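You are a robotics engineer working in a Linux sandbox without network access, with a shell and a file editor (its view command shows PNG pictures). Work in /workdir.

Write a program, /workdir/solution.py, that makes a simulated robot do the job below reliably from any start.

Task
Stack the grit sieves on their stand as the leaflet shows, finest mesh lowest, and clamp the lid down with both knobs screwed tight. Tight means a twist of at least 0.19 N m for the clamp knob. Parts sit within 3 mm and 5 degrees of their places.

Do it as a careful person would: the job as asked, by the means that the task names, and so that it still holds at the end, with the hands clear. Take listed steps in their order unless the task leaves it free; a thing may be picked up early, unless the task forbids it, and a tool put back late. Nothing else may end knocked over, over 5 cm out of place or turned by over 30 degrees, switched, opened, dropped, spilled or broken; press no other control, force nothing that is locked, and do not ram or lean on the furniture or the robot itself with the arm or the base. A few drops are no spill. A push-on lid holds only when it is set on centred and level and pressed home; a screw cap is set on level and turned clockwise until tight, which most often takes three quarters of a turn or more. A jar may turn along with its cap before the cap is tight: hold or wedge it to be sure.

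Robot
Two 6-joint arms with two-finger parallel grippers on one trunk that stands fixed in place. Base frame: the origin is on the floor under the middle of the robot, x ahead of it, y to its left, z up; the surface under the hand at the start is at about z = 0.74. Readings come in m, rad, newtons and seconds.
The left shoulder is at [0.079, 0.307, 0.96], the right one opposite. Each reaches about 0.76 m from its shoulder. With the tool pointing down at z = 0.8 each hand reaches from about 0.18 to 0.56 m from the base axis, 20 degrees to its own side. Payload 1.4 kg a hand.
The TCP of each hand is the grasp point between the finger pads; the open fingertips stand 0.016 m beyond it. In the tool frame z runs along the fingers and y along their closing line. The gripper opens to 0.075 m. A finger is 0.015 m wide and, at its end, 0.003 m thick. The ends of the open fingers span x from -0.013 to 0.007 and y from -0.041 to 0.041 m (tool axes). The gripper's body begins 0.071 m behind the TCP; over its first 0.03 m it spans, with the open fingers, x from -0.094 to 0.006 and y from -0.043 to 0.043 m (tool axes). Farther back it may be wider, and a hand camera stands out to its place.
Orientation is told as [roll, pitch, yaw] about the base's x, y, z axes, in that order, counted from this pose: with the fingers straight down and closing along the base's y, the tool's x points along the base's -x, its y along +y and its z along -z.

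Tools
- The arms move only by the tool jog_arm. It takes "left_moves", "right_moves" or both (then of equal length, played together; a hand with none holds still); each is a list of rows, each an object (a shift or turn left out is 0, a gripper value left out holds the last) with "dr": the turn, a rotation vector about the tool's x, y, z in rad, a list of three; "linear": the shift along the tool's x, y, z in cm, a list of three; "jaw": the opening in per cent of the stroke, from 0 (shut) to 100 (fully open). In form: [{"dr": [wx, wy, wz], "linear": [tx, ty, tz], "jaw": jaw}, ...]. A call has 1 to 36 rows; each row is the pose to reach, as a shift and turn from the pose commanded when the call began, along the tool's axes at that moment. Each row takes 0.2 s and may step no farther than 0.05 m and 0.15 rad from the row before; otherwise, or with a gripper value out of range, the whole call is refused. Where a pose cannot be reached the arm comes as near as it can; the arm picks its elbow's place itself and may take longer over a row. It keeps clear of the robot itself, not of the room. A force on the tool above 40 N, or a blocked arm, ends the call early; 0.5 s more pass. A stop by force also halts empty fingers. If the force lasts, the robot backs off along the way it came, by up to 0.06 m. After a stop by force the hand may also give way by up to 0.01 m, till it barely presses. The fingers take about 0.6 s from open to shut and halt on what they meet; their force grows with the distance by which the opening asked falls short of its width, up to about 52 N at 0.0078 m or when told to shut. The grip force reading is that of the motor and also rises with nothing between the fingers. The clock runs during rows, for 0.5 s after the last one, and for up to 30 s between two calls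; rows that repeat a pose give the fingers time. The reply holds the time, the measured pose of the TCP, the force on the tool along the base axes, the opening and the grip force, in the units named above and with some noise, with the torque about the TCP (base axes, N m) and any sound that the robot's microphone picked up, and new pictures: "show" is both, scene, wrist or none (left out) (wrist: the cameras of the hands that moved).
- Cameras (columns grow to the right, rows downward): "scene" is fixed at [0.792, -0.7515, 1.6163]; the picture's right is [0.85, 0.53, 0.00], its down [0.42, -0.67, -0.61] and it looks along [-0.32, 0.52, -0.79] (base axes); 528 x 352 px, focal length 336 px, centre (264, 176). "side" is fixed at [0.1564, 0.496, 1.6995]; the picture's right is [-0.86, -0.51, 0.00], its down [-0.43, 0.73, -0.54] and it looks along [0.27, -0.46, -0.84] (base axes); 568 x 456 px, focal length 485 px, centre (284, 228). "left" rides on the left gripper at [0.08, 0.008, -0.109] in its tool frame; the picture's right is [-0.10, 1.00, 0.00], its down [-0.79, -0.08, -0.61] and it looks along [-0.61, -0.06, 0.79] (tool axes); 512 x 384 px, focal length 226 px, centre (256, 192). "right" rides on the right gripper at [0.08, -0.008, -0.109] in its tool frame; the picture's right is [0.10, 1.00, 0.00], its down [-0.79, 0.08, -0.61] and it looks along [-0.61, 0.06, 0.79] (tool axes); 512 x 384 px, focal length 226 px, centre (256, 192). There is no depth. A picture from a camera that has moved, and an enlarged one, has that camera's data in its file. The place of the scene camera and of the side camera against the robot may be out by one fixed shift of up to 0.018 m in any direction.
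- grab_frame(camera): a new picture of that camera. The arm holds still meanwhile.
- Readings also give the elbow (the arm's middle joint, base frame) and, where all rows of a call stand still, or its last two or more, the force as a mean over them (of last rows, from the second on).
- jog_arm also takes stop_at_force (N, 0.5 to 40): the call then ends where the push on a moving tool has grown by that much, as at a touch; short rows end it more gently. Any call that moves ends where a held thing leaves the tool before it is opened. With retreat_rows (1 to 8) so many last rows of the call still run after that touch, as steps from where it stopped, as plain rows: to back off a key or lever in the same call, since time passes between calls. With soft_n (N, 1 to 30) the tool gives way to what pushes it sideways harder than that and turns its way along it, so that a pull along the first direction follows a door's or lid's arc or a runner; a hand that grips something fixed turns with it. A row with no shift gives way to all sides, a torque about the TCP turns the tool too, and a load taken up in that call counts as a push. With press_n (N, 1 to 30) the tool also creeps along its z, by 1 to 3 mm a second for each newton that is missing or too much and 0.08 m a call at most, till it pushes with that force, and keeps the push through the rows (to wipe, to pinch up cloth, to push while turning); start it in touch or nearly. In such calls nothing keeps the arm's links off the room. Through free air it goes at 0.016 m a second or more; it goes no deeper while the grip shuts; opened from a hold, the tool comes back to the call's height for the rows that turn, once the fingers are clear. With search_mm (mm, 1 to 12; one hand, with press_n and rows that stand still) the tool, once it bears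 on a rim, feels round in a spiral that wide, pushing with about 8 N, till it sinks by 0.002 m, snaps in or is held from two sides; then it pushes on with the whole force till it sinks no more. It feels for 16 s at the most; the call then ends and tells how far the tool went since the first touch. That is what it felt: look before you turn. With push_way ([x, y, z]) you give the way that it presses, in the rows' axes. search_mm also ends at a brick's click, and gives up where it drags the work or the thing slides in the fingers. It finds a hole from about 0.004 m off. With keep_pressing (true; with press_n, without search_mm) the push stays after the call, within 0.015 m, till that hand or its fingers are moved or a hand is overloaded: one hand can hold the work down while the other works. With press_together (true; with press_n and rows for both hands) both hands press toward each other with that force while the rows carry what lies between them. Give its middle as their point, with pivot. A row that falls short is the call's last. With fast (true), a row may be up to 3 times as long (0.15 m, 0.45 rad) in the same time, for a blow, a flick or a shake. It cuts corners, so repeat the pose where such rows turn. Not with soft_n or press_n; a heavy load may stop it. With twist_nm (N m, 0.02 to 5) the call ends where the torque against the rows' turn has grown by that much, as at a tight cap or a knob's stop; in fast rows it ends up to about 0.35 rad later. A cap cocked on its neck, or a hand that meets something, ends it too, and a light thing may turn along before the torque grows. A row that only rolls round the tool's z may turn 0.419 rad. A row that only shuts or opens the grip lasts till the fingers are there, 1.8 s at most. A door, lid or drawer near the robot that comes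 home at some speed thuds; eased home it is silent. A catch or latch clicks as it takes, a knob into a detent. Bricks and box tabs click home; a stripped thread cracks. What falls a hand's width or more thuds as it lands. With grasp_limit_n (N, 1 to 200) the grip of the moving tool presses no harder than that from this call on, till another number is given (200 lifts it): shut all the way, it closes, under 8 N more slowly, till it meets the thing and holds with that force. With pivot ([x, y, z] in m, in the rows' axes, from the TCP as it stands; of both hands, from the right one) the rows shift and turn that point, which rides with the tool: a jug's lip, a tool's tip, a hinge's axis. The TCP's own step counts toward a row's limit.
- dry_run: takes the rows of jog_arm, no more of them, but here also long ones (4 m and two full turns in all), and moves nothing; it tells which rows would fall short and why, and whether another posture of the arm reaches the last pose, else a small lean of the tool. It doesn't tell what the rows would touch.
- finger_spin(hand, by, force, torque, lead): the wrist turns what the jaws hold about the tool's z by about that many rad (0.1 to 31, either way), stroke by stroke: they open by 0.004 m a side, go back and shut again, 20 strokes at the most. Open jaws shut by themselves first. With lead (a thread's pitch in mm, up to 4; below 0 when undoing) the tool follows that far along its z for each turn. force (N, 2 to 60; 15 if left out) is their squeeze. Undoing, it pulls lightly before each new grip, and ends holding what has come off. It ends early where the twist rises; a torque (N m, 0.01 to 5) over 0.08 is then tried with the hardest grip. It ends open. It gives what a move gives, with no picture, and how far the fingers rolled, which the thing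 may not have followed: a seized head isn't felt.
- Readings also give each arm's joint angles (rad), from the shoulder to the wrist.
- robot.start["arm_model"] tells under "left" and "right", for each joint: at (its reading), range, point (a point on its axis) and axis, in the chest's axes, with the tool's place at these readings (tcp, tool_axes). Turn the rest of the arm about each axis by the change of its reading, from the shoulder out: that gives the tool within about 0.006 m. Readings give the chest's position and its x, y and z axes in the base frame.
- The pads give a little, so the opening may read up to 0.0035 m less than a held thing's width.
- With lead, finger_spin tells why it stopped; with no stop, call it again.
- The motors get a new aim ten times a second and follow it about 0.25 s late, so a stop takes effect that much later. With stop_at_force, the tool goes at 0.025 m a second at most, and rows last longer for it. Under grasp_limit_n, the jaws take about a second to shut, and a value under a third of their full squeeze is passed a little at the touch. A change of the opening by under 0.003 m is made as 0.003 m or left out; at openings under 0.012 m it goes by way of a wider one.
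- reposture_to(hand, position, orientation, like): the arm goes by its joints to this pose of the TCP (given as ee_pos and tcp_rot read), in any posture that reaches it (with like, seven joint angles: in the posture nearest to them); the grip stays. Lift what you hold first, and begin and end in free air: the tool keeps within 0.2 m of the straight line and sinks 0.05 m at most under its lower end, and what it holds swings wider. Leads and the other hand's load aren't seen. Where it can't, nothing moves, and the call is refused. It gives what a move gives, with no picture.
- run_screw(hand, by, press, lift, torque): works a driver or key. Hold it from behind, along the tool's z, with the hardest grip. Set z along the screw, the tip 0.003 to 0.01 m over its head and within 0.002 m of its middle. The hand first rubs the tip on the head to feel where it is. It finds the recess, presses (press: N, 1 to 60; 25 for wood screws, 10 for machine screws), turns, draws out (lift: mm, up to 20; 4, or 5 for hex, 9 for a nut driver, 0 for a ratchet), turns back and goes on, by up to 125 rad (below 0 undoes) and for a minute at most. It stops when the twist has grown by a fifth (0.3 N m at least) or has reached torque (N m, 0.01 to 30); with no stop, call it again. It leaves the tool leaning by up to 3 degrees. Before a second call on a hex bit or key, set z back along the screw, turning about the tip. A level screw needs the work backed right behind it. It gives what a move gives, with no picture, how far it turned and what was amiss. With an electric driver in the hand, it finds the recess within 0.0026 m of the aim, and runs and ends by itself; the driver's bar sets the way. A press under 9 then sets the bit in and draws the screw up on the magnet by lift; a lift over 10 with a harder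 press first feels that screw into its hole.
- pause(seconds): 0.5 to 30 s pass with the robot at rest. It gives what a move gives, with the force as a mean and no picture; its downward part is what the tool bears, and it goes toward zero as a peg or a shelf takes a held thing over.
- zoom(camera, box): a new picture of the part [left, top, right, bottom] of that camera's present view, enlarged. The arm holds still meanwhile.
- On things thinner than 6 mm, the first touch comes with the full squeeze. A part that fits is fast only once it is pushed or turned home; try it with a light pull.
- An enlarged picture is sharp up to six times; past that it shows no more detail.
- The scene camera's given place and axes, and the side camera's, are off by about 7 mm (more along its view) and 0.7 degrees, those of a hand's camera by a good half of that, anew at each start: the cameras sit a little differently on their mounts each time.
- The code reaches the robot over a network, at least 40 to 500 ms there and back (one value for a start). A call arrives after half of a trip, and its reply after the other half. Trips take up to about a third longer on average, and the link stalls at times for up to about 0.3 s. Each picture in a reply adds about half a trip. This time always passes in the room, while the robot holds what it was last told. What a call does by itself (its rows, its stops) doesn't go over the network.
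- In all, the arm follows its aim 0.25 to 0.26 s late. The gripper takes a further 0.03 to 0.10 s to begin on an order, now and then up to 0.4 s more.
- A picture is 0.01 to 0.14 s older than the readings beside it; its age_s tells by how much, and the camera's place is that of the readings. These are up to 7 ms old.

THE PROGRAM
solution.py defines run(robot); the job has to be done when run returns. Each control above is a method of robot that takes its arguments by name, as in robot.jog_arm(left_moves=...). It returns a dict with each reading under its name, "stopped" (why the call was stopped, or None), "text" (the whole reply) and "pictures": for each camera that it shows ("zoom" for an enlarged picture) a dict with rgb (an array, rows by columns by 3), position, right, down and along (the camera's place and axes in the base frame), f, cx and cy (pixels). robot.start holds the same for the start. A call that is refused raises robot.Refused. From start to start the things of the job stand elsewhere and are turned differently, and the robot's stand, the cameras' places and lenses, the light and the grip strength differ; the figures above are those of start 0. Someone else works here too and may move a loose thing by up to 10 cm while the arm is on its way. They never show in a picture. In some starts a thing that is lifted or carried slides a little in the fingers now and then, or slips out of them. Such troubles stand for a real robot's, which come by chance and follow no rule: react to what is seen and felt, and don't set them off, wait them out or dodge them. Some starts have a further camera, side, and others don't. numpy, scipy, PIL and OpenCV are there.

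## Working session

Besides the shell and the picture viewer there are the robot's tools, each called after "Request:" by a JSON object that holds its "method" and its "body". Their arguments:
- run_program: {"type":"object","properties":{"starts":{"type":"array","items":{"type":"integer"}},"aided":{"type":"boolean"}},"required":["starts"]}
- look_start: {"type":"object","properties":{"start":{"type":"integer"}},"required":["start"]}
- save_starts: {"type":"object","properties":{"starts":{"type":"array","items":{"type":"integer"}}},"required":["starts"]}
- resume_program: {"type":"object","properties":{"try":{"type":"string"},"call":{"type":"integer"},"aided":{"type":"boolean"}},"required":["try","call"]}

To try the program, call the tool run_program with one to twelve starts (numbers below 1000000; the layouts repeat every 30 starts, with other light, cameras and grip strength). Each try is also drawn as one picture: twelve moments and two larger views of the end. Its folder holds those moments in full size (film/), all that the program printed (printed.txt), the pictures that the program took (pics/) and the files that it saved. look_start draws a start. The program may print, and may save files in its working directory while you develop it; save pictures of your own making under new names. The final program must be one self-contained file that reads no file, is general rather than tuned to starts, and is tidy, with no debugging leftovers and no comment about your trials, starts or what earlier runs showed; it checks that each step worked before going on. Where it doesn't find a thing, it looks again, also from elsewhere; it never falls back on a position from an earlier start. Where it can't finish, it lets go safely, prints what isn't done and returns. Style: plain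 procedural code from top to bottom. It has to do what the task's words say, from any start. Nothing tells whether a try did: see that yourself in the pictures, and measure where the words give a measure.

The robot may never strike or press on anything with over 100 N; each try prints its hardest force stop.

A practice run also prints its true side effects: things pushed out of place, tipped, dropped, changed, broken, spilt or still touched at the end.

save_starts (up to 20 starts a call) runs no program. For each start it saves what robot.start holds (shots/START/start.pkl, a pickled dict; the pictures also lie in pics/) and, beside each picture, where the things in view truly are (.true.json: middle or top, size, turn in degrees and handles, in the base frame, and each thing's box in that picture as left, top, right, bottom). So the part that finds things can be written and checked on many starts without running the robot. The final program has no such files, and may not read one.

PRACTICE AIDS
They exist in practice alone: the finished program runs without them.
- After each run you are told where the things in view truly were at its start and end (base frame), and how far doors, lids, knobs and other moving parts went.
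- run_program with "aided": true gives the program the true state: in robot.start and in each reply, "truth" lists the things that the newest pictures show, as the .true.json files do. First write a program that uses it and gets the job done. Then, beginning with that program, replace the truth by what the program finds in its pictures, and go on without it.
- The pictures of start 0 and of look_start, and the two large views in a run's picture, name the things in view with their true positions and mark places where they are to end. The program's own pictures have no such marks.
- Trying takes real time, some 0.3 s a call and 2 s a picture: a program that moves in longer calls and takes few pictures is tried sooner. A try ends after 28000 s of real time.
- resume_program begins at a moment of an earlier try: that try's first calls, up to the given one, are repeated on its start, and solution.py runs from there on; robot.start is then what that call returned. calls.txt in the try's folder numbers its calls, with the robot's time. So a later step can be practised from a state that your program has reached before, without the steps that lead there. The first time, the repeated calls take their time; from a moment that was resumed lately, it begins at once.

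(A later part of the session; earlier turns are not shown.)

```bash
cd /workdir/dev; cat src/40_find.py src/50_plan.py
```

```text
# ---------------------------------------------------------------- finding things on the table

# Colour against the table's: log of red over green, of blue over green, and of the brightness.
COLOURS = {'pan': (0.36, -1.8, -1.06), 'frame': (-0.08, 0.16, -0.16), 'collar': (-0.08, 0.15, -1.2), 'lid': (0.13, -0.74, -0.6),
           'red insert': (0.68, 0.08, -0.38), 'yellow insert': (0.02, -0.6, 0.03), 'green insert': (-0.55, -0.25, -0.27),
           'blue insert': (-0.46, 0.6, -0.23), 'knob': (-0.1, 0.18, -0.7), 'bar': (-0.35, 0.02, -0.33), 'stand': (-0.35, 0.03, -0.48)}
CELL = 0.002
FLOOR_PLAN = np.dstack(np.meshgrid(np.arange(0.12, 0.9, CELL), np.arange(-0.98, 0.76, CELL), indexing='ij'))


def shape_of(name):
    return SHAPES[name.split()[-1]]


def tint(rgb):
    level = np.log(np.asarray(rgb) + 8)
    return np.stack([level[..., 0] - level[..., 1], level[..., 2] - level[..., 1], level.mean(-1)], -1)


def colour_gap(colour, name):
    """Distance from the named thing's colour; up to about 1 is a match."""
    usual = np.array(COLOURS[name])
    return np.linalg.norm((colour - usual) / ([0.09, 0.09, 0.45] + [0.45, 0.45, 0.15] * abs(usual)), axis=-1)


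def colour_miss(view, name, T):
    """The colour gap of a thing that stands on the table at T in the camera's frame."""
    shape, colours = shape_of(name), []
    for points in (shape.skin, circle(shape.radius + 0.025, 0)):
        points = carry(T, points)
        points = points[in_sight(view, points, [(shape, T)])]
        if len(points) < 5:
            return np.inf
        colours.append(tint(np.median(sample(view.rgb, pixels(view, points)[None])[0], 0)))
    return colour_gap(colours[0] - colours[1], name)


def looks_like(view, name, fit):
    """Whether a fit on the table is the named thing; gloss changes colours, so a close fit makes up for some colour."""
    return fit.score > (0.5 if name == 'knob' else 0.3) and colour_miss(view, name, fit.T) < 1 + 3 * max(fit.score - 0.4, 0)


def from_above(view, camera, height):
    """The picture laid on a level plane over the table, and where it has data."""
    points = carry(inv(camera), np.dstack([FLOOR_PLAN, np.full(FLOOR_PLAN.shape[:2], TABLE + height)]))
    uv = pixels(view, points)
    return sample(view.rgb, uv), (sample(view.free, uv) > 0.99) & (points[..., 2] > 0.03) & (points[..., 2] < view.f / 450)


def circle_spots(view, camera, height, radius, band):
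    """Places where the picture has a level circle of about this radius."""
    rgb, valid = from_above(view, camera, height)
    field = edge_field(*gradients(rgb), view.grain) * ndimage.binary_erosion(valid, iterations=3)[..., None]
    reach = int((radius + 2 * band) / CELL)
    v, u = np.mgrid[-reach:reach + 1, -reach:reach + 1]
    ring = np.exp(-((np.hypot(u, v) * CELL - radius) / band) ** 4) * CELL / (2 * np.pi * radius)
    match = sum(cv2.filter2D(field[..., i], -1, ring * wave(2 * np.arctan2(v, u))) for i, wave in enumerate((np.cos, np.sin)))
    match = cv2.GaussianBlur(match, (0, 0), 1)
    tops = np.argwhere((match == ndimage.maximum_filter(match, reach)) & (match > 0.3))
    return [FLOOR_PLAN[i, j] for i, j in sorted(tops, key=lambda top: -match[tuple(top)])[:12]]


def find_round(view, wanted):
    """The names and fits of the wanted round things that the picture shows on the table."""
    camera, found = camera_of(view), []
    for names, height, radius, band in (([name for name in wanted if name != 'knob'], 0.024, 0.039, 0.006),
                                        ([name for name in wanted if name == 'knob'], 0.015, 0.0128, 0.003)):
        for x, y in circle_spots(view, camera, height, radius, band) if names else ():
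            ray = np.array([x, y, TABLE + height]) - camera[:3, 3]
            guesses = []
            for name in names:
                rim = 0.012 if name == 'lid' or 'insert' in name else shape_of(name).height
                at = camera[:3, 3] + ray * (TABLE + rim - camera[2, 3]) / ray[2]
                guess = inv(camera) @ upright(*at[:2])
                guesses.append((colour_miss(view, name, guess), name, guess))
            matches = []
            for miss, name, guess in sorted(guesses, key=lambda entry: entry[0])[:3]:
                fit = miss < (1.5 if matches else 3) and locate(view, shape_of(name), guess, 0.004, 0.02, 0.05)
                if fit and fit.share > 0.55 and looks_like(view, name, fit):
                    matches.append((name, fit))
            found += sorted(matches, key=lambda match: 0.15 * colour_miss(view, match[0], match[1].T) - match[1].score)[:1]
    return found


def find_flat(views, name):
    """The likeliest pose of the bar, the stand or the leaflet, from the colours of the table in all the pictures."""
    votes = seen = 0.0
    for view in views:
        rgb, valid = from_above(view, camera_of(view), 0.0 if name == 'leaflet' else 0.013)
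        colour = tint(rgb)
        wood = valid & (abs(colour[..., 0] - 0.15) < 0.12) & (abs(colour[..., 1] + 0.22) < 0.13)
        if wood.sum() > 500:
            colour -= np.median(colour[wood], 0)
            like = (colour[..., 1] > 0.07) & (colour[..., 2] > 0.15) if name == 'leaflet' else colour_gap(colour, name) < 1
            votes, seen = votes + (like & valid), seen + valid
    share = cv2.resize(np.float32(votes / (seen + 0.3)) + np.zeros(FLOOR_PLAN.shape[:2], np.float32), None, fx=0.5, fy=0.5,
                       interpolation=cv2.INTER_AREA)
    half, yaws = {'bar': ((0.012, 0.095), range(0, 180, 3)), 'stand': ((0.06, 0.1), range(0, 180, 3)),
                  'leaflet': ((0.02, 0.21), range(-30, 31, 2))}[name]
    reach = int((half[1] + 0.04) / (2 * CELL))
    x, y = np.mgrid[-reach:reach + 1, -reach:reach + 1] * 2 * CELL
    best = []
    for yaw in np.radians(yaws):
        out = np.maximum(abs(x * np.cos(yaw) + y * np.sin(yaw)) - half[0], abs(y * np.cos(yaw) - x * np.sin(yaw)) - half[1])
        inside, border = out < 0, (out >= 0) & (out < 0.016)
        match = cv2.filter2D(share, -1, inside / inside.sum() - border / border.sum(), borderType=cv2.BORDER_CONSTANT)
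        i, j = np.unravel_index(match.argmax(), match.shape)
        best.append((match[i, j], *(FLOOR_PLAN[2 * i, 2 * j] + CELL / 2), yaw))
    match, x, y, yaw = max(best)
    if match < 0.2:
        return None
    return upright(x, y, TABLE, yaw) @ (upright(0.076, 0, 0) if name == 'leaflet' else upright(0, 0, 0, np.pi / 2))


# ---------------------------------------------------------------- the map, and the arms' errors

def new_spot(name, T):
    return Record(name=name, T=T, z=T[2, 3], lost=False, seated=name in ('stand', 'leaflet'))


def on_table(T):
    return T[2, 3] < TABLE + 0.008


def facing(thing, T, heading):
    """The pose T with its x axis toward the heading: a round thing may be turned freely, the bar end for end."""
    if shape_of(thing.name).round:
        y = np.cross(T[:3, 2], heading)
        y /= np.linalg.norm(y)
        return pose(np.array([np.cross(y, T[:3, 2]), y, T[:3, 2]]).T, T[:3, 3])
    return T if T[:3, 0] @ heading > 0 else T @ upright(0, 0, 0, np.pi)


def move_spot(job, thing, T):
    """Note that a thing now stands at T; its earlier sightings still serve the calibration."""
    former = Record(**vars(thing))
    for sighting in job.sightings:
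        if sighting.spot is thing:
            sighting.spot = former
    thing.T, thing.z, thing.lost = T, T[2, 3], False


def add_sighting(job, shot, name, fit, spot=None):
    shape = shape_of(name)
    ray = carry(fit.T, shape.middle)
    doubt = inv(fit.info / 1.5 ** 2 + np.diag([0.02 ** -2] * 3 + [0.3 ** -2] * 3)) + np.diag([0.0005 ** 2] * 3 + [0.012 ** 2] * 3)
    doubt[:3, :3] += np.outer(ray, ray) * (0.5 * np.linalg.norm(ray) / fit.f / shape.radius) ** 2
    doubt *= 100 if name == 'leaflet' else 1
    job.sightings.append(Record(arm=shot.arm, q=shot.q, play=shot.play, name=name, T=fit.T, score=fit.score * fit.share,
                                spot=spot, weight=np.linalg.cholesky(inv(doubt)).T))


def camera_of(shot):
    return camera_poses(shot.arm, shot.q, shot.play, shot.arm.error)


def calibrate(job, scales=(4, 3)):
    """Fit the arms' errors and the spots of the things to all sightings; `scales` tell what counts as an outlier."""
    used = [s for s in job.sightings if s.spot]
    if not used:
        return
    spots = list({id(s.spot): s.spot for s in used}.values())
    owner = np.array([[spot is s.spot for spot in spots].index(True) for s in used])
    hand = np.array([s.arm is job.arms[1] for s in used], int)
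    q, play, seen, weight = (np.array([getattr(s, key) for s in used]) for key in ('q', 'play', 'T', 'weight'))
    middle = np.array([np.r_[shape_of(s.name).middle, 1] for s in used])[..., None]
    axes = np.array([UP if shape_of(s.name).round else (0.5, 0.5, 0.5) for s in used])

    def misses(errors, places):
        cameras = np.empty_like(seen)
        for i, arm in enumerate(job.arms):
            cameras[hand == i] = camera_poses(arm, q[hand == i], play[hand == i], errors[i])
        T = inv(cameras) @ pose(rot(2, places[owner, 3]), places[owner, :3])
        turn = np.cross(seen[:, :3, :3], T[:, :3, :3], axis=1) @ axes[..., None]
        return (weight @ np.concatenate([((T - seen) @ middle)[:, :3], turn], 1))[..., 0]

    errors = np.array([arm.error for arm in job.arms])
    places = np.array([(*spot.T[:3, 3], yaw_of(spot.T)) for spot in spots])
    centre = np.r_[USUAL_ERROR, USUAL_ERROR, np.ravel([(*place[:2], spot.z, place[3]) for spot, place in zip(spots, places)])]
    prior = np.r_[ERROR_SD, ERROR_SD, np.ravel([(1, 1, 0.0002 if spot.z == TABLE else 0.001, 1) for spot in spots])] ** -2.0
    rows = np.arange(len(used))
    for scale in scales:
        miss = misses(errors, places)
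        J = np.zeros((len(used), 6, len(prior)))
        for k in range(18):
            J[rows, :, 18 * hand + k] = (misses(errors + 1e-6 * np.eye(18)[k], places) - miss) / 1e-6
        for k in range(4):
            J[rows, :, 36 + 4 * owner + k] = (misses(errors, places + 1e-6 * np.eye(4)[k]) - miss) / 1e-6
        trust = 1 / np.sqrt(1 + (miss ** 2).sum(1) / scale ** 2)
        J, miss = (J * trust[:, None, None]).reshape(-1, len(prior)), (miss * trust[:, None]).ravel()
        state = np.r_[errors.ravel(), places.ravel()]
        state -= np.linalg.solve(J.T @ J + np.diag(prior), J.T @ miss + prior * (state - centre))
        errors, places = state[:36].reshape(2, 18), state[36:].reshape(-1, 4)
    for arm, error in zip(job.arms, errors):
        arm.error = error
    for spot, place in zip(spots, places):
        spot.T = upright(*place)


def gather(job, names, radius):
    """Group the sightings of round things into spots, as many of a name as `names` holds, the best seen first."""
    spots = []
    for name in sorted(set(names)):
        left = [s for s in job.sightings if s.name == name]
        places = np.reshape([(camera_of(s) @ s.T)[:2, 3] for s in left], (-1, 2))
        support = np.array([s.score for s in left])
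        close = np.linalg.norm(places[:, None] - places, axis=2) < radius
        for s in left:
            s.spot = None
        for _ in range(names.count(name)):
            if support.any():
                best = np.argmax(close @ support * (support > 0))
                members = np.flatnonzero(close[best] & (support > 0))
                spots.append(new_spot(name, upright(*np.median(places[members], 0))))
                for i in members:
                    left[i].spot = spots[-1]
                support[np.linalg.norm(places - places[best], axis=1) < max(radius, 1.8 * shape_of(name).radius)] = 0
    return spots


# ---------------------------------------------------------------- keeping clear of things

FINGER_BALLS = np.array([(x, 0.8 * r, z, r) for z, r, xs in (
    (0.012, 0.004, (-0.007, 0.001)), (0.002, 0.005, (-0.014, -0.007, 0.0)), (-0.011, 0.006, (-0.023, -0.012, -0.001)),
    (-0.027, 0.009, (-0.034, -0.019, -0.004)), (-0.046, 0.013, (-0.048, -0.028, -0.008))) for x in xs])
HAND_BALLS = np.array([(x, y, -0.07, 0.018) for x in (-0.08, -0.056, -0.032, -0.008) for y in (-0.03, 0, 0.03)]
                      + [(-0.044, 0, z, 0.034) for z in (-0.1, -0.125, -0.15, -0.172)] + [(-0.078, 0, -0.095, 0.022)]
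                      + [(x, 0, -0.113, 0.011) for x in (0, 0.02, 0.04, 0.06)] + [(0.082, 0, -0.111, 0.022)])
LINK_BALLS = (np.array([(0, 0, z, 0.05) for z in (0.18, 0.26)]),
              np.array([(-0.06, 0, z, 0.042) for z in (0.03, 0.08, 0.125, 0.165, 0.205, 0.245)]),
              np.array([(-0.06, 0, 0.074, 0.038), (-0.05, 0, 0.035, 0.038)]))
POLAR_SCALE = np.array([0.4, 1, 1, 0.15, 0.15, 0.15])


def block(x, y, top, radius, half=(0, 0), yaw=0.0, bottom=0.0):
    """An upright obstacle with a rounded-rectangle footprint."""
    return x, y, yaw, half[0], half[1], radius, (top + bottom) / 2, (top - bottom) / 2


def blocks_of(name, T):
    (x, y, z), yaw, shape = T[:3, 3], yaw_of(T), shape_of(name)
    if name == 'stand':
        return [block(x, y, z + BASE, 0, (0.1, 0.06), yaw), block(x, y, z + 0.023, 0.048)] + [
            block(*carry(T, np.array([s, 0, top])), radius) for s in (-POST, POST)
            for top, radius in ((SHOULDER, 0.0075), (STUD_TOP, 0.004))]
    if name == 'leaflet':
        return [block(x, y, z + shape.height * k / 6, 0.008, (0.016 * (7 - k), 0.21), yaw) for k in range(1, 7)]
    if name == 'bar':
        return [block(x, y, z + shape.height, 0, (0.095, 0.012), yaw, z)]
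    return [block(x, y, z + shape.height, shape.radius, bottom=z)]


def fixed_blocks(job, arm):
    """The robot's plate, the arm's own foot, the other arm where it rests, and what lies beside the work area."""
    return [block(0.03, 0, 0.9, 0, (0.12, 0.44), bottom=0.83), block(0.06, -0.3 * arm.side, 0.99, 0.05),
            block(0.11, 0.35 * arm.side, 1.3, 0.08, (0.07, 0), arm.side * np.pi / 4, 0.9)] + job.sides


def hull_points(name):
    shape = shape_of(name)
    if name == 'bar':
        return np.array([(x, y, z) for x in np.linspace(-0.095, 0.095, 11) for y in (-0.012, 0.012) for z in (0, 0.012)])
    return np.vstack([circle(shape.radius, 0, 16), circle(shape.radius / 2, 0, 6), circle(shape.radius, shape.height, 16)])


def body(arm, q, opening, load=np.zeros((0, 3))):
    """Centres and radii of balls that cover the fingers, the load, the hand and the arm, in that order."""
    finger = FINGER_BALLS + [0, opening / 2, 0, 0]
    tool = np.vstack([finger, finger * [1, -1, 1, 1], np.c_[load, np.full(len(load), 0.001)], HAND_BALLS])
    frames = true_links(arm, q)
    sets = list(zip(frames[3:] + frames[:3], (tool,) + LINK_BALLS))
    centres = [balls[:, :3] @ np.swapaxes(T[..., :3, :3], -1, -2) + T[..., None, :3, 3] for T, balls in sets]
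    return np.concatenate(centres, -2), np.concatenate([balls[:, 3] for _, balls in sets])


def gap(centres, radii, blocks):
    """The least distance between a set of balls and the blocks."""
    x, y, z = np.ascontiguousarray(np.moveaxis(centres, -1, 0), np.float32)
    least = np.ones_like(x)
    for bx, by, yaw, hx, hy, radius, bz, hz in np.array(blocks, np.float32):
        u, v = x - bx, y - by
        if hx or hy:
            c, s = np.cos(yaw), np.sin(yaw)
            u, v = np.maximum(abs(c * u + s * v) - hx, 0), np.maximum(abs(c * v - s * u) - hy, 0)
        side, up = np.maximum(np.sqrt(u * u + v * v) - radius, 0), np.maximum(abs(z - bz) - hz, 0)
        least = np.minimum(least, side * side + up * up)
    return (np.sqrt(least) - radii).min(-1)


def polar(arm, T):
    """A tool pose as bearing, radius and height from the arm's foot, heading against the bearing, roll and pitch."""
    x, y, z = T[:3, 3] - mount(arm.side)[:3, 3]
    bearing = np.arctan2(y, x)
    heading, roll, pitch = Rotation.from_matrix(rot(2, -bearing) @ T[:3, :3] @ DOWN).as_euler('ZXY')
    return np.array([bearing, np.hypot(x, y), z, heading, roll, -pitch])


def from_polar(arm, u):
    bearing, radius, z, heading, roll, pitch = np.moveaxis(u, -1, 0)
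    return pose(rot(2, bearing + heading) @ rot(0, roll) @ rot(1, -pitch) @ DOWN,
                mount(arm.side)[:3, 3] + np.stack([radius * np.cos(bearing), radius * np.sin(bearing), z], -1))


def between(a, b):
    count = int(np.linalg.norm((b - a) * POLAR_SCALE) / 0.006) + 2
    return a + np.outer(np.arange(1, count + 1) / count, b - a)


def route(start, goal, room, wanted, keep_level):
    """Polar waypoints from start to goal with `room` of `wanted` or more, less near a tight end; None if none is found."""
    ends = np.minimum(room(np.array([start, goal])), wanted) - 0.002

    def free_share(a, b):
        u = between(a, b)
        need = [end + 0.15 * np.maximum(np.linalg.norm((u - tip) * POLAR_SCALE, axis=1) - 0.02, 0)
                for end, tip in zip(ends, (start, goal))]
        bad = np.flatnonzero(room(u) < np.minimum(np.minimum(*need), wanted))
        return bad[0] / len(u) if len(bad) else 1.0

    def grow(tree, target):
        near = int(np.argmin(np.linalg.norm((np.array([u for u, _ in tree]) - target) * POLAR_SCALE, axis=1)))
        share = free_share(tree[near][0], target)
        if share > 0:
            tree.append((tree[near][0] + share * (target - tree[near][0]), near))
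        return share

    def branch(tree):
        at, path = len(tree) - 1, []
        while at is not None:
            u, at = tree[at]
            path.append(u)
        return path

    if free_share(start, goal) == 1:
        return [start, goal]
    rng = np.random.default_rng(0)
    trees = [(start, None)], [(goal, None)]
    for turn in range(1500):
        mine, other = trees[turn % 2], trees[1 - turn % 2]
        centre = mine[rng.integers(len(mine))][0] if rng.random() < 0.6 else start + rng.random() * (goal - start)
        spread = rng.choice([0.02, 0.05, 0.1]) / POLAR_SCALE * [1, 1, 1, 1, 0, 0 if keep_level and turn < 700 else 0.5]
        if grow(mine, centre + rng.normal(size=6) * spread) > 0 and grow(other, mine[-1][0]) == 1:
            path = branch(trees[0])[::-1] + branch(trees[1])[1:]
            for _ in range(80):
                i, j = np.sort(rng.integers(len(path) - 1, size=2))
                a, b = (path[k] + rng.random() * (path[k + 1] - path[k]) for k in (i, j))
                if i < j and free_share(a, b) == 1:
                    path = path[:i + 1] + [a, b] + path[j + 1:]
            return path
    return None


def free_way(job, arm, goal):
    """Tool poses, one for each row, that lead to the goal well above the loose parts and around all else; or None."""
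    blocks = fixed_blocks(job, arm) + [block(0.5, 0, TABLE + 0.045, 2)] + [
        b for thing in job.things if thing is not arm.part and not thing.lost and (thing.seated or not on_table(thing.T))
        for b in blocks_of(thing.name, thing.T)]
    load = carry(inv(arm.hold), hull_points(arm.part.name)) if arm.part else np.zeros((0, 3))

    def room(u):
        q = motor_angles(arm, from_polar(arm, u))
        return np.minimum(gap(*body(arm, q, arm.width, load), blocks), 0.25 * joint_room(q))

    for wanted in (0.025, 0.012):
        path = route(polar(arm, tool_pose(arm)), polar(arm, goal), room, wanted, arm.part is not None)
        if path:
            u = np.vstack([path[0]] + [between(a, b) for a, b in zip(path, path[1:])])
            steps = np.diff(u, axis=0)
            rows = np.maximum(np.linalg.norm(steps * POLAR_SCALE, axis=1) / np.clip(room(u[1:]), 0.008, 0.03),
                              abs(np.diff(motor_angles(arm, from_polar(arm, u)), axis=0)).max(1) / 0.15)
            rows = np.r_[0, np.cumsum(np.maximum(rows, np.hypot(abs(steps[:, 0] + steps[:, 3]), abs(steps[:, 4:]).sum(1)) / 0.12))]
            at = np.linspace(0, rows[-1], int(rows[-1]) + 2)[1:]
            return from_polar(arm, np.stack([np.interp(at, rows, column) for column in u.T], -1))
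    return None


# ---------------------------------------------------------------- choosing a grip

def new_grip(tip, opening, width, sink, slack, offsets=((0, 0, 0),)):
    """How a part is held and seated.

    `tip` is the fingertips' height over its foot, `width` the opening when shut on it, `sink` how deep it goes into its
    seat, `slack` how well it has to be lined up for that, and `offsets` are the places to hold it.
    """
    return Record(tip=tip, opening=opening, width=width, sink=sink, slack=slack, offsets=np.array(offsets))


PAD = np.array([-0.003, 0, 0.009])
HEADINGS, SKEWS = np.radians(np.arange(0, 360, 7.5)), range(-30, 31, 6)
WALL = (0, -0.0406, 0), (0, 0.0406, 0)
GRIPS = {'pan': new_grip(0.021, 0.022, 0.003, 0.007, 0.0008, WALL),
         'frame': new_grip(0.023, 0.022, 0.003, SPIGOT, 0.0007, WALL),
         'collar': new_grip(0.031, 0.022, 0.003, SPIGOT, 0.0007, WALL),
         'insert': new_grip(0.012, 0.03, 0.014, 0.028, 0.0005),
         'lid': new_grip(0.016, 0.04, 0.026, SPIGOT, 0.0007),
         'knob': new_grip(0.004, 0.04, 0.0256, 0.0055, 0.0004),
         'point': new_grip(0.003, 0.0, 0.0, 0.0, 0.0),
         'bar': new_grip(0.003, 0.048, 0.024, 0.025, 0.0004, [(x / 1000, 0, 0) for x in (-85, -60, -40, -20, 0, 20, 40, 60, 85)])}


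def grip_of(name):
    return GRIPS[name.split()[-1]]


def holds_for(name):
    """The tool's pose in the part's frame for each way to grip it."""
    pitch = np.radians(np.arange(0, 86, 5))[:, None]
    R = tool_rotation(0, pitch)
    pad = grip_of(name).offsets + UP * (grip_of(name).tip + 0.007 * np.cos(pitch) + 0.008 * np.sin(pitch))[..., None]
    return pose(R, pad - R @ PAD).reshape(-1, 4, 4)


def rise_at(name, T):
    """How far above T the hand comes and goes."""
    return max(grip_of(name).sink + 0.015, 0.026, TABLE + 0.07 - T[2, 3])


def rate(job, arm, thing, T, holds, skews=(0,)):
    """How easily the arm holds the thing at T, for each hold and each heading, and the tool's poses.

    With `skews` the fingers may come down askew on the bar, which turns into line as they shut.
    """
    name = thing.name
    turns = HEADINGS if shape_of(name).round else np.array([0, np.pi])
    straight = (T @ upright(0, 0, 0, turns))[:, None] @ holds[:, None, None]
    R = rot(2, np.radians(skews)) @ straight[..., :3, :3]
    tools = pose(R, straight[..., :3, 3] + (straight[..., :3, :3] - R) @ PAD)
    q = motor_angles(arm, np.array([tools, shifted(tools, UP * rise_at(name, T))]))
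    room = joint_room(q).min(0)
    ease, near = np.full(room.shape, -np.inf), room > 0.03
    if near.any():
        others, hosts = fixed_blocks(job, arm), [block(0.5, 0, TABLE, 2)] + blocks_of(name, T)
        for other in job.things:
            if other is not thing and not other.lost:
                under = not on_table(T) and not on_table(other.T) and other.T[2, 3] < T[2, 3]
                (hosts if under else others).extend(blocks_of(other.name, other.T))
        centres, radii = body(arm, q[:, near], grip_of(name).opening)
        hand = 2 * len(FINGER_BALLS)
        clear = np.minimum(gap(centres, radii, others).min(0), gap(centres[0, :, hand:], radii[hand:], hosts))
        if len(skews) > 1:
            turned_to = (tools @ inv(holds)[:, None, None])[near]
            swept = hull_points(name) @ np.swapaxes(turned_to[:, :3, :3], 1, 2) + turned_to[:, None, :3, 3]
            clear[(gap(swept, 0.002, others) < 0) & (np.broadcast_to(skews, near.shape)[near] != 0)] = 0
        ease[near] = np.where(clear > 0.003, np.minimum(np.minimum(room[near] / 0.25, clear / 0.02), 1), -np.inf)
    dislike = 0.2 * np.arccos(-holds[:, 2, 2]) + 3 * abs(holds[:, 0, 3] + 0.015) * (name == 'bar')
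    ease -= dislike[:, None, None] + 0.008 * np.abs(skews) + 0.05 * abs(q[0, ..., 5])
    return ease.reshape(len(holds), -1), tools.reshape(len(holds), -1, 4, 4)


def rests(job, thing):
    """Free places where the thing can be put down for a new grip."""
    yaws = [0] if shape_of(thing.name).round else np.radians(np.arange(0, 180, 15))
    blocks = [b for other in job.things if other is not thing for b in blocks_of(other.name, other.T)]
    places = [upright(x, y, TABLE, yaw) for x in np.arange(0.28, 0.57, 0.04) for y in np.arange(-0.4, 0.41, 0.05)
              if cv2.pointPolygonTest(job.area, (float(x), float(y)), True) > -0.005 for yaw in yaws]
    places = [T for T in places if gap(carry(T, hull_points(thing.name)), 0, blocks) > 0.014]
    for lid in job.things:
        if lid.name == 'lid' and thing.name == 'bar':
            places += [upright(*lid.T[:2, 3], lid.T[2, 3] + SHAPES['lid'].height, yaw_of(job.stand.T) + yaw) for yaw in yaws[2:-1]]
    return places


def next_move(job, thing, goal, attempt):
    """The arm, its hold, the tool's pose at the pick and the place to go to, which is the goal or a rest on the way; or None."""
    holds = holds_for(thing.name)

    def best_headings(T, skews=(0,)):
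        ease, tools = (np.concatenate(part) for part in zip(*[rate(job, arm, thing, T, holds, skews) for arm in job.arms]))
        return ease.max(1), tools[np.arange(len(ease)), ease.argmax(1)]

    here, tools = best_headings(thing.T, SKEWS if thing.name == 'bar' and on_table(thing.T) else (0,))
    here -= np.random.default_rng(attempt).random(len(here)) * 0.1 * max(attempt - 2, 0)
    places = [goal]
    if np.minimum(here, best_headings(goal)[0]).max() < 0.25:
        places += rests(job, thing)
    ease = np.array([best_headings(T)[0] for T in places])
    onward, totals = np.where(np.arange(len(places)) == 0, 1.0, -np.inf), []
    for stops in range(3):
        eases = np.broadcast_arrays(here, ease, onward[:, None])
        totals.append(np.min(eases, 0) + 0.1 * np.sum(eases, 0) - 0.4 * stops)
        onward = np.minimum(ease, np.minimum(ease, onward[:, None]).max(0)).max(1)
    if np.max(totals) == -np.inf:
        return None
    _, place, way = np.unravel_index(np.argmax(totals), np.shape(totals))
    trace('plan', thing.name, job.arms[way // len(holds)].hand, 'stops', _, 'ease', here[way], ease[place, way], 'pitch', np.degrees(np.arccos(-holds[way % len(holds), 2, 2])), 'off', holds[way % len(holds), :2, 3], 'to', places[place][:3, 3])  #dev
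    return Record(arm=job.arms[way // len(holds)], hold=holds[way % len(holds)], tool=tools[way], place=places[place])


def best_drag(job, bar):
    """The arm and the tool's first and last pose to draw one end of the bar round to where it can be gripped."""
    rest = Record(**{**vars(job), 'things': [thing for thing in job.things if thing is not bar]})
    blocks = [b for thing in rest.things for b in blocks_of(thing.name, thing.T)]
    point, holds, drags = Record(name='point'), holds_for('point'), [Record(merit=-np.inf)]
    for end, turn in product((-1, 1), np.radians([-40, -30, -20, -12, 12, 20, 30, 40])):
        after = nudged(bar.T, np.r_[0, 0, 0, turn * UP], carry(bar.T, np.array([-0.09 * end, 0, 0])))
        if gap(carry(after, hull_points('bar')), 0.008, blocks) > 0:
            gain = max(rate(job, arm, bar, after, holds_for('bar'), SKEWS)[0].max() for arm in job.arms)
            first, last = (upright(*carry(T, end * np.array([0.082, -np.sign(turn) * aside, 0]))[:2])
                           for T, aside in ((bar.T, 0.035), (after, 0.022)))
            for arm in job.arms:
                (ease, tools), (last_ease, last_tools) = rate(job, arm, point, first, holds), rate(rest, arm, point, last, holds)
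                both = np.minimum(ease.max(1), last_ease.max(1))
                k = both.argmax()
                drags.append(Record(arm=arm, first=tools[k, ease[k].argmax()], last=last_tools[k, last_ease[k].argmax()],
                                    merit=min(both[k], 0.3) + max(gain, -1)))
                trace('drag', end, np.degrees(turn), arm.hand, both[k], gain, 5 * k, 7.5 * ease[k].argmax(), 7.5 * last_ease[k].argmax())  #dev
    return max(drags, key=lambda drag: drag.merit)
```

```bash
cd /workdir/dev; cat src/60_move.py src/70_survey.py
```

```text
# ---------------------------------------------------------------- moving and looking

def jog(job, arm, angles, jaw=None, **options):
    """Send the arm through readings of its joints, as shifts from where it is; returns why it was stopped, if it was."""
    grip = {} if jaw is None else {'jaw': 100 * jaw / STROKE}
    base = arm.q
    for first in range(0, len(angles), 36):
        batch = np.array(angles[first:first + 36])
        rows = [{'dr': logm(step[:3, :3]).tolist(), 'linear': (100 * step[:3, 3]).tolist(), **grip}
                for step in inv(reading_pose(arm, base)) @ reading_pose(arm, batch)]
        try:
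            reply = job.robot.jog_arm(**{arm.hand + '_moves': rows}, **options)
        except job.robot.Refused as refusal:
            trace('REFUSED', refusal)  #dev
            return str(refusal)
        base, reached = batch[-1], joints(arm.side, inv(mount(arm.side)) @ read_pose(reply, arm.hand))
        trace('jog', arm.hand[0], len(rows), jaw, options or '', 'err', np.round(1000 * (reading_pose(arm, reached) - reading_pose(arm, base))[:3, 3], 1), 'F', reply[arm.hand + '_force'], 'M', reply[arm.hand + '_torque'], 'w', 1000 * reply[arm.hand + '_grip_width'], (reply['stopped'] or '')[:110], level=2)  #dev
        for q in [q for q in batch if not reply['stopped'] and abs(q[0] - base[0]) > 0.01] + [reached]:
            note_angles(arm, q)
        arm.width, arm.force, arm.torque = (reply[arm.hand + key] for key in ('_grip_width', '_force', '_torque'))
        arm.parked = False
        if arm.part and arm.width < 0.4 * grip_of(arm.part.name).width:
            trace('DROPPED', arm.part.name, tool_pose(arm)[:3, 3])  #dev
            move_spot(job, arm.part, upright(*(tool_pose(arm) @ inv(arm.hold))[:2, 3]))
            arm.part.lost, arm.part = True, None
            return 'the part has left the fingers'
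        if reply['stopped'] or abs(reached - base).max() > 0.06:
            return reply['stopped'] or 'the arm fell short'
    return None


def follow(job, arm, poses, jaw=None, **options):
    """Take the true tool through the poses, making up for the play of the first joint."""
    q = motor_angles(arm, np.array(poses))
    play, bearing = arm.play, arm.q[0]
    for row in q:
        if abs(row[0] - bearing) > 0.0004:
            play, bearing = -np.sign(row[0] - bearing) * PLAY, row[0]
        row[0] += arm.play - play
    return jog(job, arm, q, jaw, **options)


def straight(job, arm, goal, step=0.01, settle=2, **options):
    """Move the tool along a line and let it settle."""
    start = tool_pose(arm)
    change = np.r_[goal[:3, 3] - start[:3, 3], logm(goal[:3, :3] @ start[:3, :3].T)]
    count = int(max(np.linalg.norm(change[:3]) / step, np.linalg.norm(change[3:]) / 0.08)) + 1
    shares = np.minimum(np.arange(1, count + settle + 1) / count, 1)
    return follow(job, arm, [nudged(start, share * change, start[:3, 3]) for share in shares], **options)


def settle(job, arm, goal):
    """Move the tool to a pose close by, again if friction leaves it short; returns why it was stopped, if it was."""
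    for _ in range(3):
        stopped = straight(job, arm, goal, step=0.006, settle=3)
        if stopped or np.linalg.norm((tool_pose(arm) - goal)[:2, 3]) < 0.0004:
            break
    return stopped


def set_jaw(job, arm, opening):
    return jog(job, arm, [arm.q] * 4, opening)


def perch(arm, outward, radius, z, pitch, twist=0):
    """A tool pose from its bearing and heading in degrees toward the arm's own side."""
    return from_polar(arm, np.array([-arm.side * np.radians(outward), radius, z - 0.96, -arm.side * np.radians(twist), 0,
                                     np.radians(pitch)]))


def travel(job, arm, goal, jaw=None):
    """Go to the pose by a free way, with the other arm out of the way; returns whether it got there."""
    for other in job.arms:
        if other is not arm and not park(job, other):
            return False
    return go(job, arm, goal, jaw)


def go(job, arm, goal, jaw=None):
    way = free_way(job, arm, goal) if joint_room(motor_angles(arm, goal)) > 0 else None
    return way is not None and not follow(job, arm, [*way, goal, goal], jaw)


def park(job, arm):
    if not arm.parked:
        arm.parked = go(job, arm, perch(arm, 45, 0.22, 1.04, 15))
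    return arm.parked


def shoot(job, arm, box):
    """An enlarged picture from the hand's camera, with the state of the arm."""
    picture = job.robot.zoom(camera=arm.hand, box=[int(edge) for edge in box])['pictures']['zoom']
    note_angles(arm, joints(arm.side, inv(mount(arm.side)) @ picture_pose(picture) @ inv(arm.lens.T)))
    return Record(picture=picture, arm=arm, q=arm.q, play=arm.play, opening=arm.width + 0.002 * (arm.part is not None))


def view_of(shot):
    view = Record(**vars(make_view(shot.picture)), arm=shot.arm, q=shot.q, play=shot.play)
    hide_gripper(view, inv(shot.arm.eye), shot.opening)
    return view


def look(job, arm, points=None):
    """A view from the hand's camera: enlarged to take in the points, else whole."""
    corner, span = np.zeros(2), arm.lens.size
    if points is not None:
        uv = np.clip(pixels(arm.lens, carry(inv(tool_pose(arm) @ arm.eye), points)), 0, arm.lens.size)
        span = span * np.clip(((uv.max(0) - uv.min(0) + 28) / span).max(), 0.25, 1)
        corner = np.clip((uv.max(0) + uv.min(0) - span) / 2, 0, arm.lens.size - span)
    return view_of(shoot(job, arm, np.r_[corner, corner + span]))


def covers_for(job, view, but):
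    """The shapes and poses, in the camera's frame, of the things near the hand that may hide others."""
    arm, camera = view.arm, camera_of(view)
    covers = [(shape_of(thing.name), inv(camera) @ thing.T) for thing in job.things
              if thing is not but and thing is not arm.part and thing.name != 'leaflet' and not thing.lost
              and np.linalg.norm(thing.T[:2, 3] - camera[:2, 3]) < 0.3]
    return covers + ([(shape_of(arm.part.name), inv(camera) @ held_pose(arm))] if arm.part and arm.part is not but else [])


def sight(job, view, thing, T, across, along, turn, **options):
    """The fit of a thing that should be near T, with its pose in the room as `world`; None if it isn't seen there."""
    camera = camera_of(view)
    fit = locate(view, shape_of(thing.name), inv(camera) @ T, across, along, turn, covers_for(job, view, thing), **options)
    if fit:
        fit.world = camera @ fit.T
    snap(view, thing, T, fit, covers_for(job, view, thing), (across, along, turn), options)  #dev
    return fit if fit and fit.score > 0.25 else None


# ---------------------------------------------------------------- surveying the table

ROUND_PARTS = ['pan', 'collar', 'lid', 'knob', 'knob'] + 4 * ['frame'] + [c + ' insert' for c in ('red', 'yellow', 'green', 'blue')]
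LOOKOUTS = ((35, 0.36, 1.04, 18, 0), (15, 0.36, 1.04, 22, -45), (0, 0.45, 1.04, 32, 0), (-20, 0.36, 1.04, 22, 45),
            (-40, 0.36, 1.04, 20, 0), (-25, 0.2, 1.03, 6, 0), (20, 0.2, 1.03, 6, 0))
MORE_LOOKOUTS = ((55, 0.3, 1.04, 12, 0), (25, 0.44, 1.04, 30, 10), (0, 0.3, 1.04, 12, 0), (-25, 0.44, 1.04, 30, -10),
                 (-55, 0.28, 1.04, 12, 0), (-10, 0.3, 1.04, 8, -70), (0, 0.3, 1.04, 8, 70))
HALVES = (0, 0, 272, 204), (240, 0, 512, 204)


def find_eye(job, arm):
    """Measure where the camera sits on the tool from the open fingers in its picture; returns whether that worked."""
    fit = locate(make_view(shoot(job, arm, (156, 125, 356, 275)).picture), OPEN_FINGERS, inv(arm.lens.T), 0.003, 0.008, 0.006)
    trace('eye', arm.hand, fit and fit.score, fit and 1000 * (inv(fit.T) - arm.lens.T)[:3, 3])  #dev
    if fit and fit.score > 0.55:
        arm.eye = inv(fit.T)
    return arm.eye is not arm.lens.T


def build_map(job, shots):
    """Find the things in the survey's pictures and calibrate the arms by them; returns the names that are missing."""
    job.sightings = []
    for shot in shots:
        for name, fit in shot.found:
            add_sighting(job, shot, name, fit)
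    gather(job, ROUND_PARTS, 0.06)
    calibrate(job, (60, 30, 15, 8, 4))
    job.things = gather(job, ROUND_PARTS, 0.015)
    calibrate(job)
    for name in ('stand', 'bar', 'leaflet'):
        T = find_flat(map(view_of, shots), name)
        if T is not None:
            thing = new_spot(name, T)
            for shot in shots:
                fit = locate(view_of(shot), SHAPES[name], inv(camera_of(shot)) @ T, 0.004, 0.004, 0.025)
                if fit and fit.share > 0.35 and fit.score > 0.3:
                    add_sighting(job, shot, name, fit, thing)
            job.things += [thing] if job.sightings and job.sightings[-1].spot is thing else []
    calibrate(job)
    missing = ROUND_PARTS + ['stand', 'bar', 'leaflet']
    for thing in job.things:
        if sum(s.score for s in job.sightings if s.spot is thing) > 0.5:
            missing.remove(thing.name)
    return missing


def survey(job):
    """Look over the table with both hands, again from other places if something is missing; returns what still is."""
    for arm in job.arms:
        go(job, arm, perch(arm, -np.degrees(arm.q[0]), 0.22, 1.03, 12), STROKE)
    shots = []
    for lookouts in (LOOKOUTS, MORE_LOOKOUTS):
        for arm in job.arms:
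            for lookout in lookouts:
                if travel(job, arm, perch(arm, *lookout)) and (arm.eye is not arm.lens.T or find_eye(job, arm)):
                    for box in HALVES:
                        shots.append(shoot(job, arm, box))
                        shots[-1].found = find_round(view_of(shots[-1]), sorted(set(ROUND_PARTS)))
        missing = build_map(job, shots)
        if not missing:
            break
    names = [thing.name for thing in job.things]
    missing = [name for name in missing if names.count(name) < max(ROUND_PARTS.count(name), 1)]
    if not missing:
        job.stand = job.things[names.index('stand')]
        job.area = cv2.convexHull(np.float32([thing.T[:2, 3] for thing in job.things if thing.name != 'leaflet']))
        job.sides = [block(0.6, y, TABLE + 0.14, 0, (0.4, 0.5)) for y in (job.area[..., 1].min() - 0.64, job.area[..., 1].max() + 0.64)]
    return missing


def scan(job, view):
    """Bring the map up to date with the loose parts that a wide view shows."""
    camera = camera_of(view)
    unseen = [thing for thing in job.things if not thing.seated and thing is not view.arm.part and on_table(thing.T)]
    names = sorted({thing.name for thing in unseen})
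    found = find_round(view, [name for name in names if name != 'bar'])
    T = find_flat([view], 'bar') if 'bar' in names else None
    fit = T is not None and locate(view, SHAPES['bar'], inv(camera) @ T, 0.004, 0.004, 0.04)
    if fit and fit.score > 0.5 and fit.share > 0.6:
        found.append(('bar', fit))
    found = [(name, fit) for name, fit in found if np.linalg.norm(fit.T[:3, 3]) < view.f / 600]

    def distance(thing, fit):
        return np.linalg.norm((camera @ fit.T - thing.T)[:2, 3])

    for moved in (False, True):
        for name, fit in found:
            T, doubt = camera @ fit.T, 0.003 + 0.04 * np.linalg.norm(fit.T[:3, 3])
            there = [t for t in job.things if not t.lost and t is not view.arm.part and distance(t, fit) < min(2 * doubt, 0.04)]
            if not moved:
                owners = [t for t in unseen if t.name == name and not t.lost and distance(t, fit) < doubt
                          and (name != 'bar' or abs(np.sin(yaw_of(T) - yaw_of(t.T))) < 0.05)]
            else:
                owners = [t for t in unseen if t.name == name and (t.lost or distance(t, fit) < 0.12)
                          and all(other is t for other in there) and abs(T[2, 3] - TABLE) < 0.6 * doubt]
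            if owners:
                thing = min(owners, key=lambda t: (not t.lost, distance(t, fit)))
                unseen = [t for t in unseen if t is not thing]
                if moved:
                    trace('MOVED', name, thing.T[:2, 3], T[:3, 3], 'score', fit.score)  #dev
                    move_spot(job, thing, upright(*T[:2, 3], TABLE, yaw_of(T)))
                add_sighting(job, view, name, Record(**{**vars(fit), 'T': inv(camera) @ facing(thing, T, thing.T[:3, 0])}), thing)
    calibrate(job)


def search(job, thing, arm):
    """Look for a lost part, first from where the arm is, then from the lookouts nearest to where it was last."""
    last = thing.T[:3, 3].copy()

    def remoteness(entry):
        camera = perch(*entry) @ entry[0].eye
        return np.linalg.norm(carry(inv(camera), last) - [0, -0.1, 0.33])

    scan(job, look(job, arm))
    for entry in sorted([(arm, *lookout) for arm in job.arms for lookout in LOOKOUTS + MORE_LOOKOUTS], key=remoteness):
        if not thing.lost:
            break
        if travel(job, entry[0], perch(*entry), STROKE):
            for box in HALVES:
                scan(job, view_of(shoot(job, entry[0], box)))
    return not thing.lost
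```

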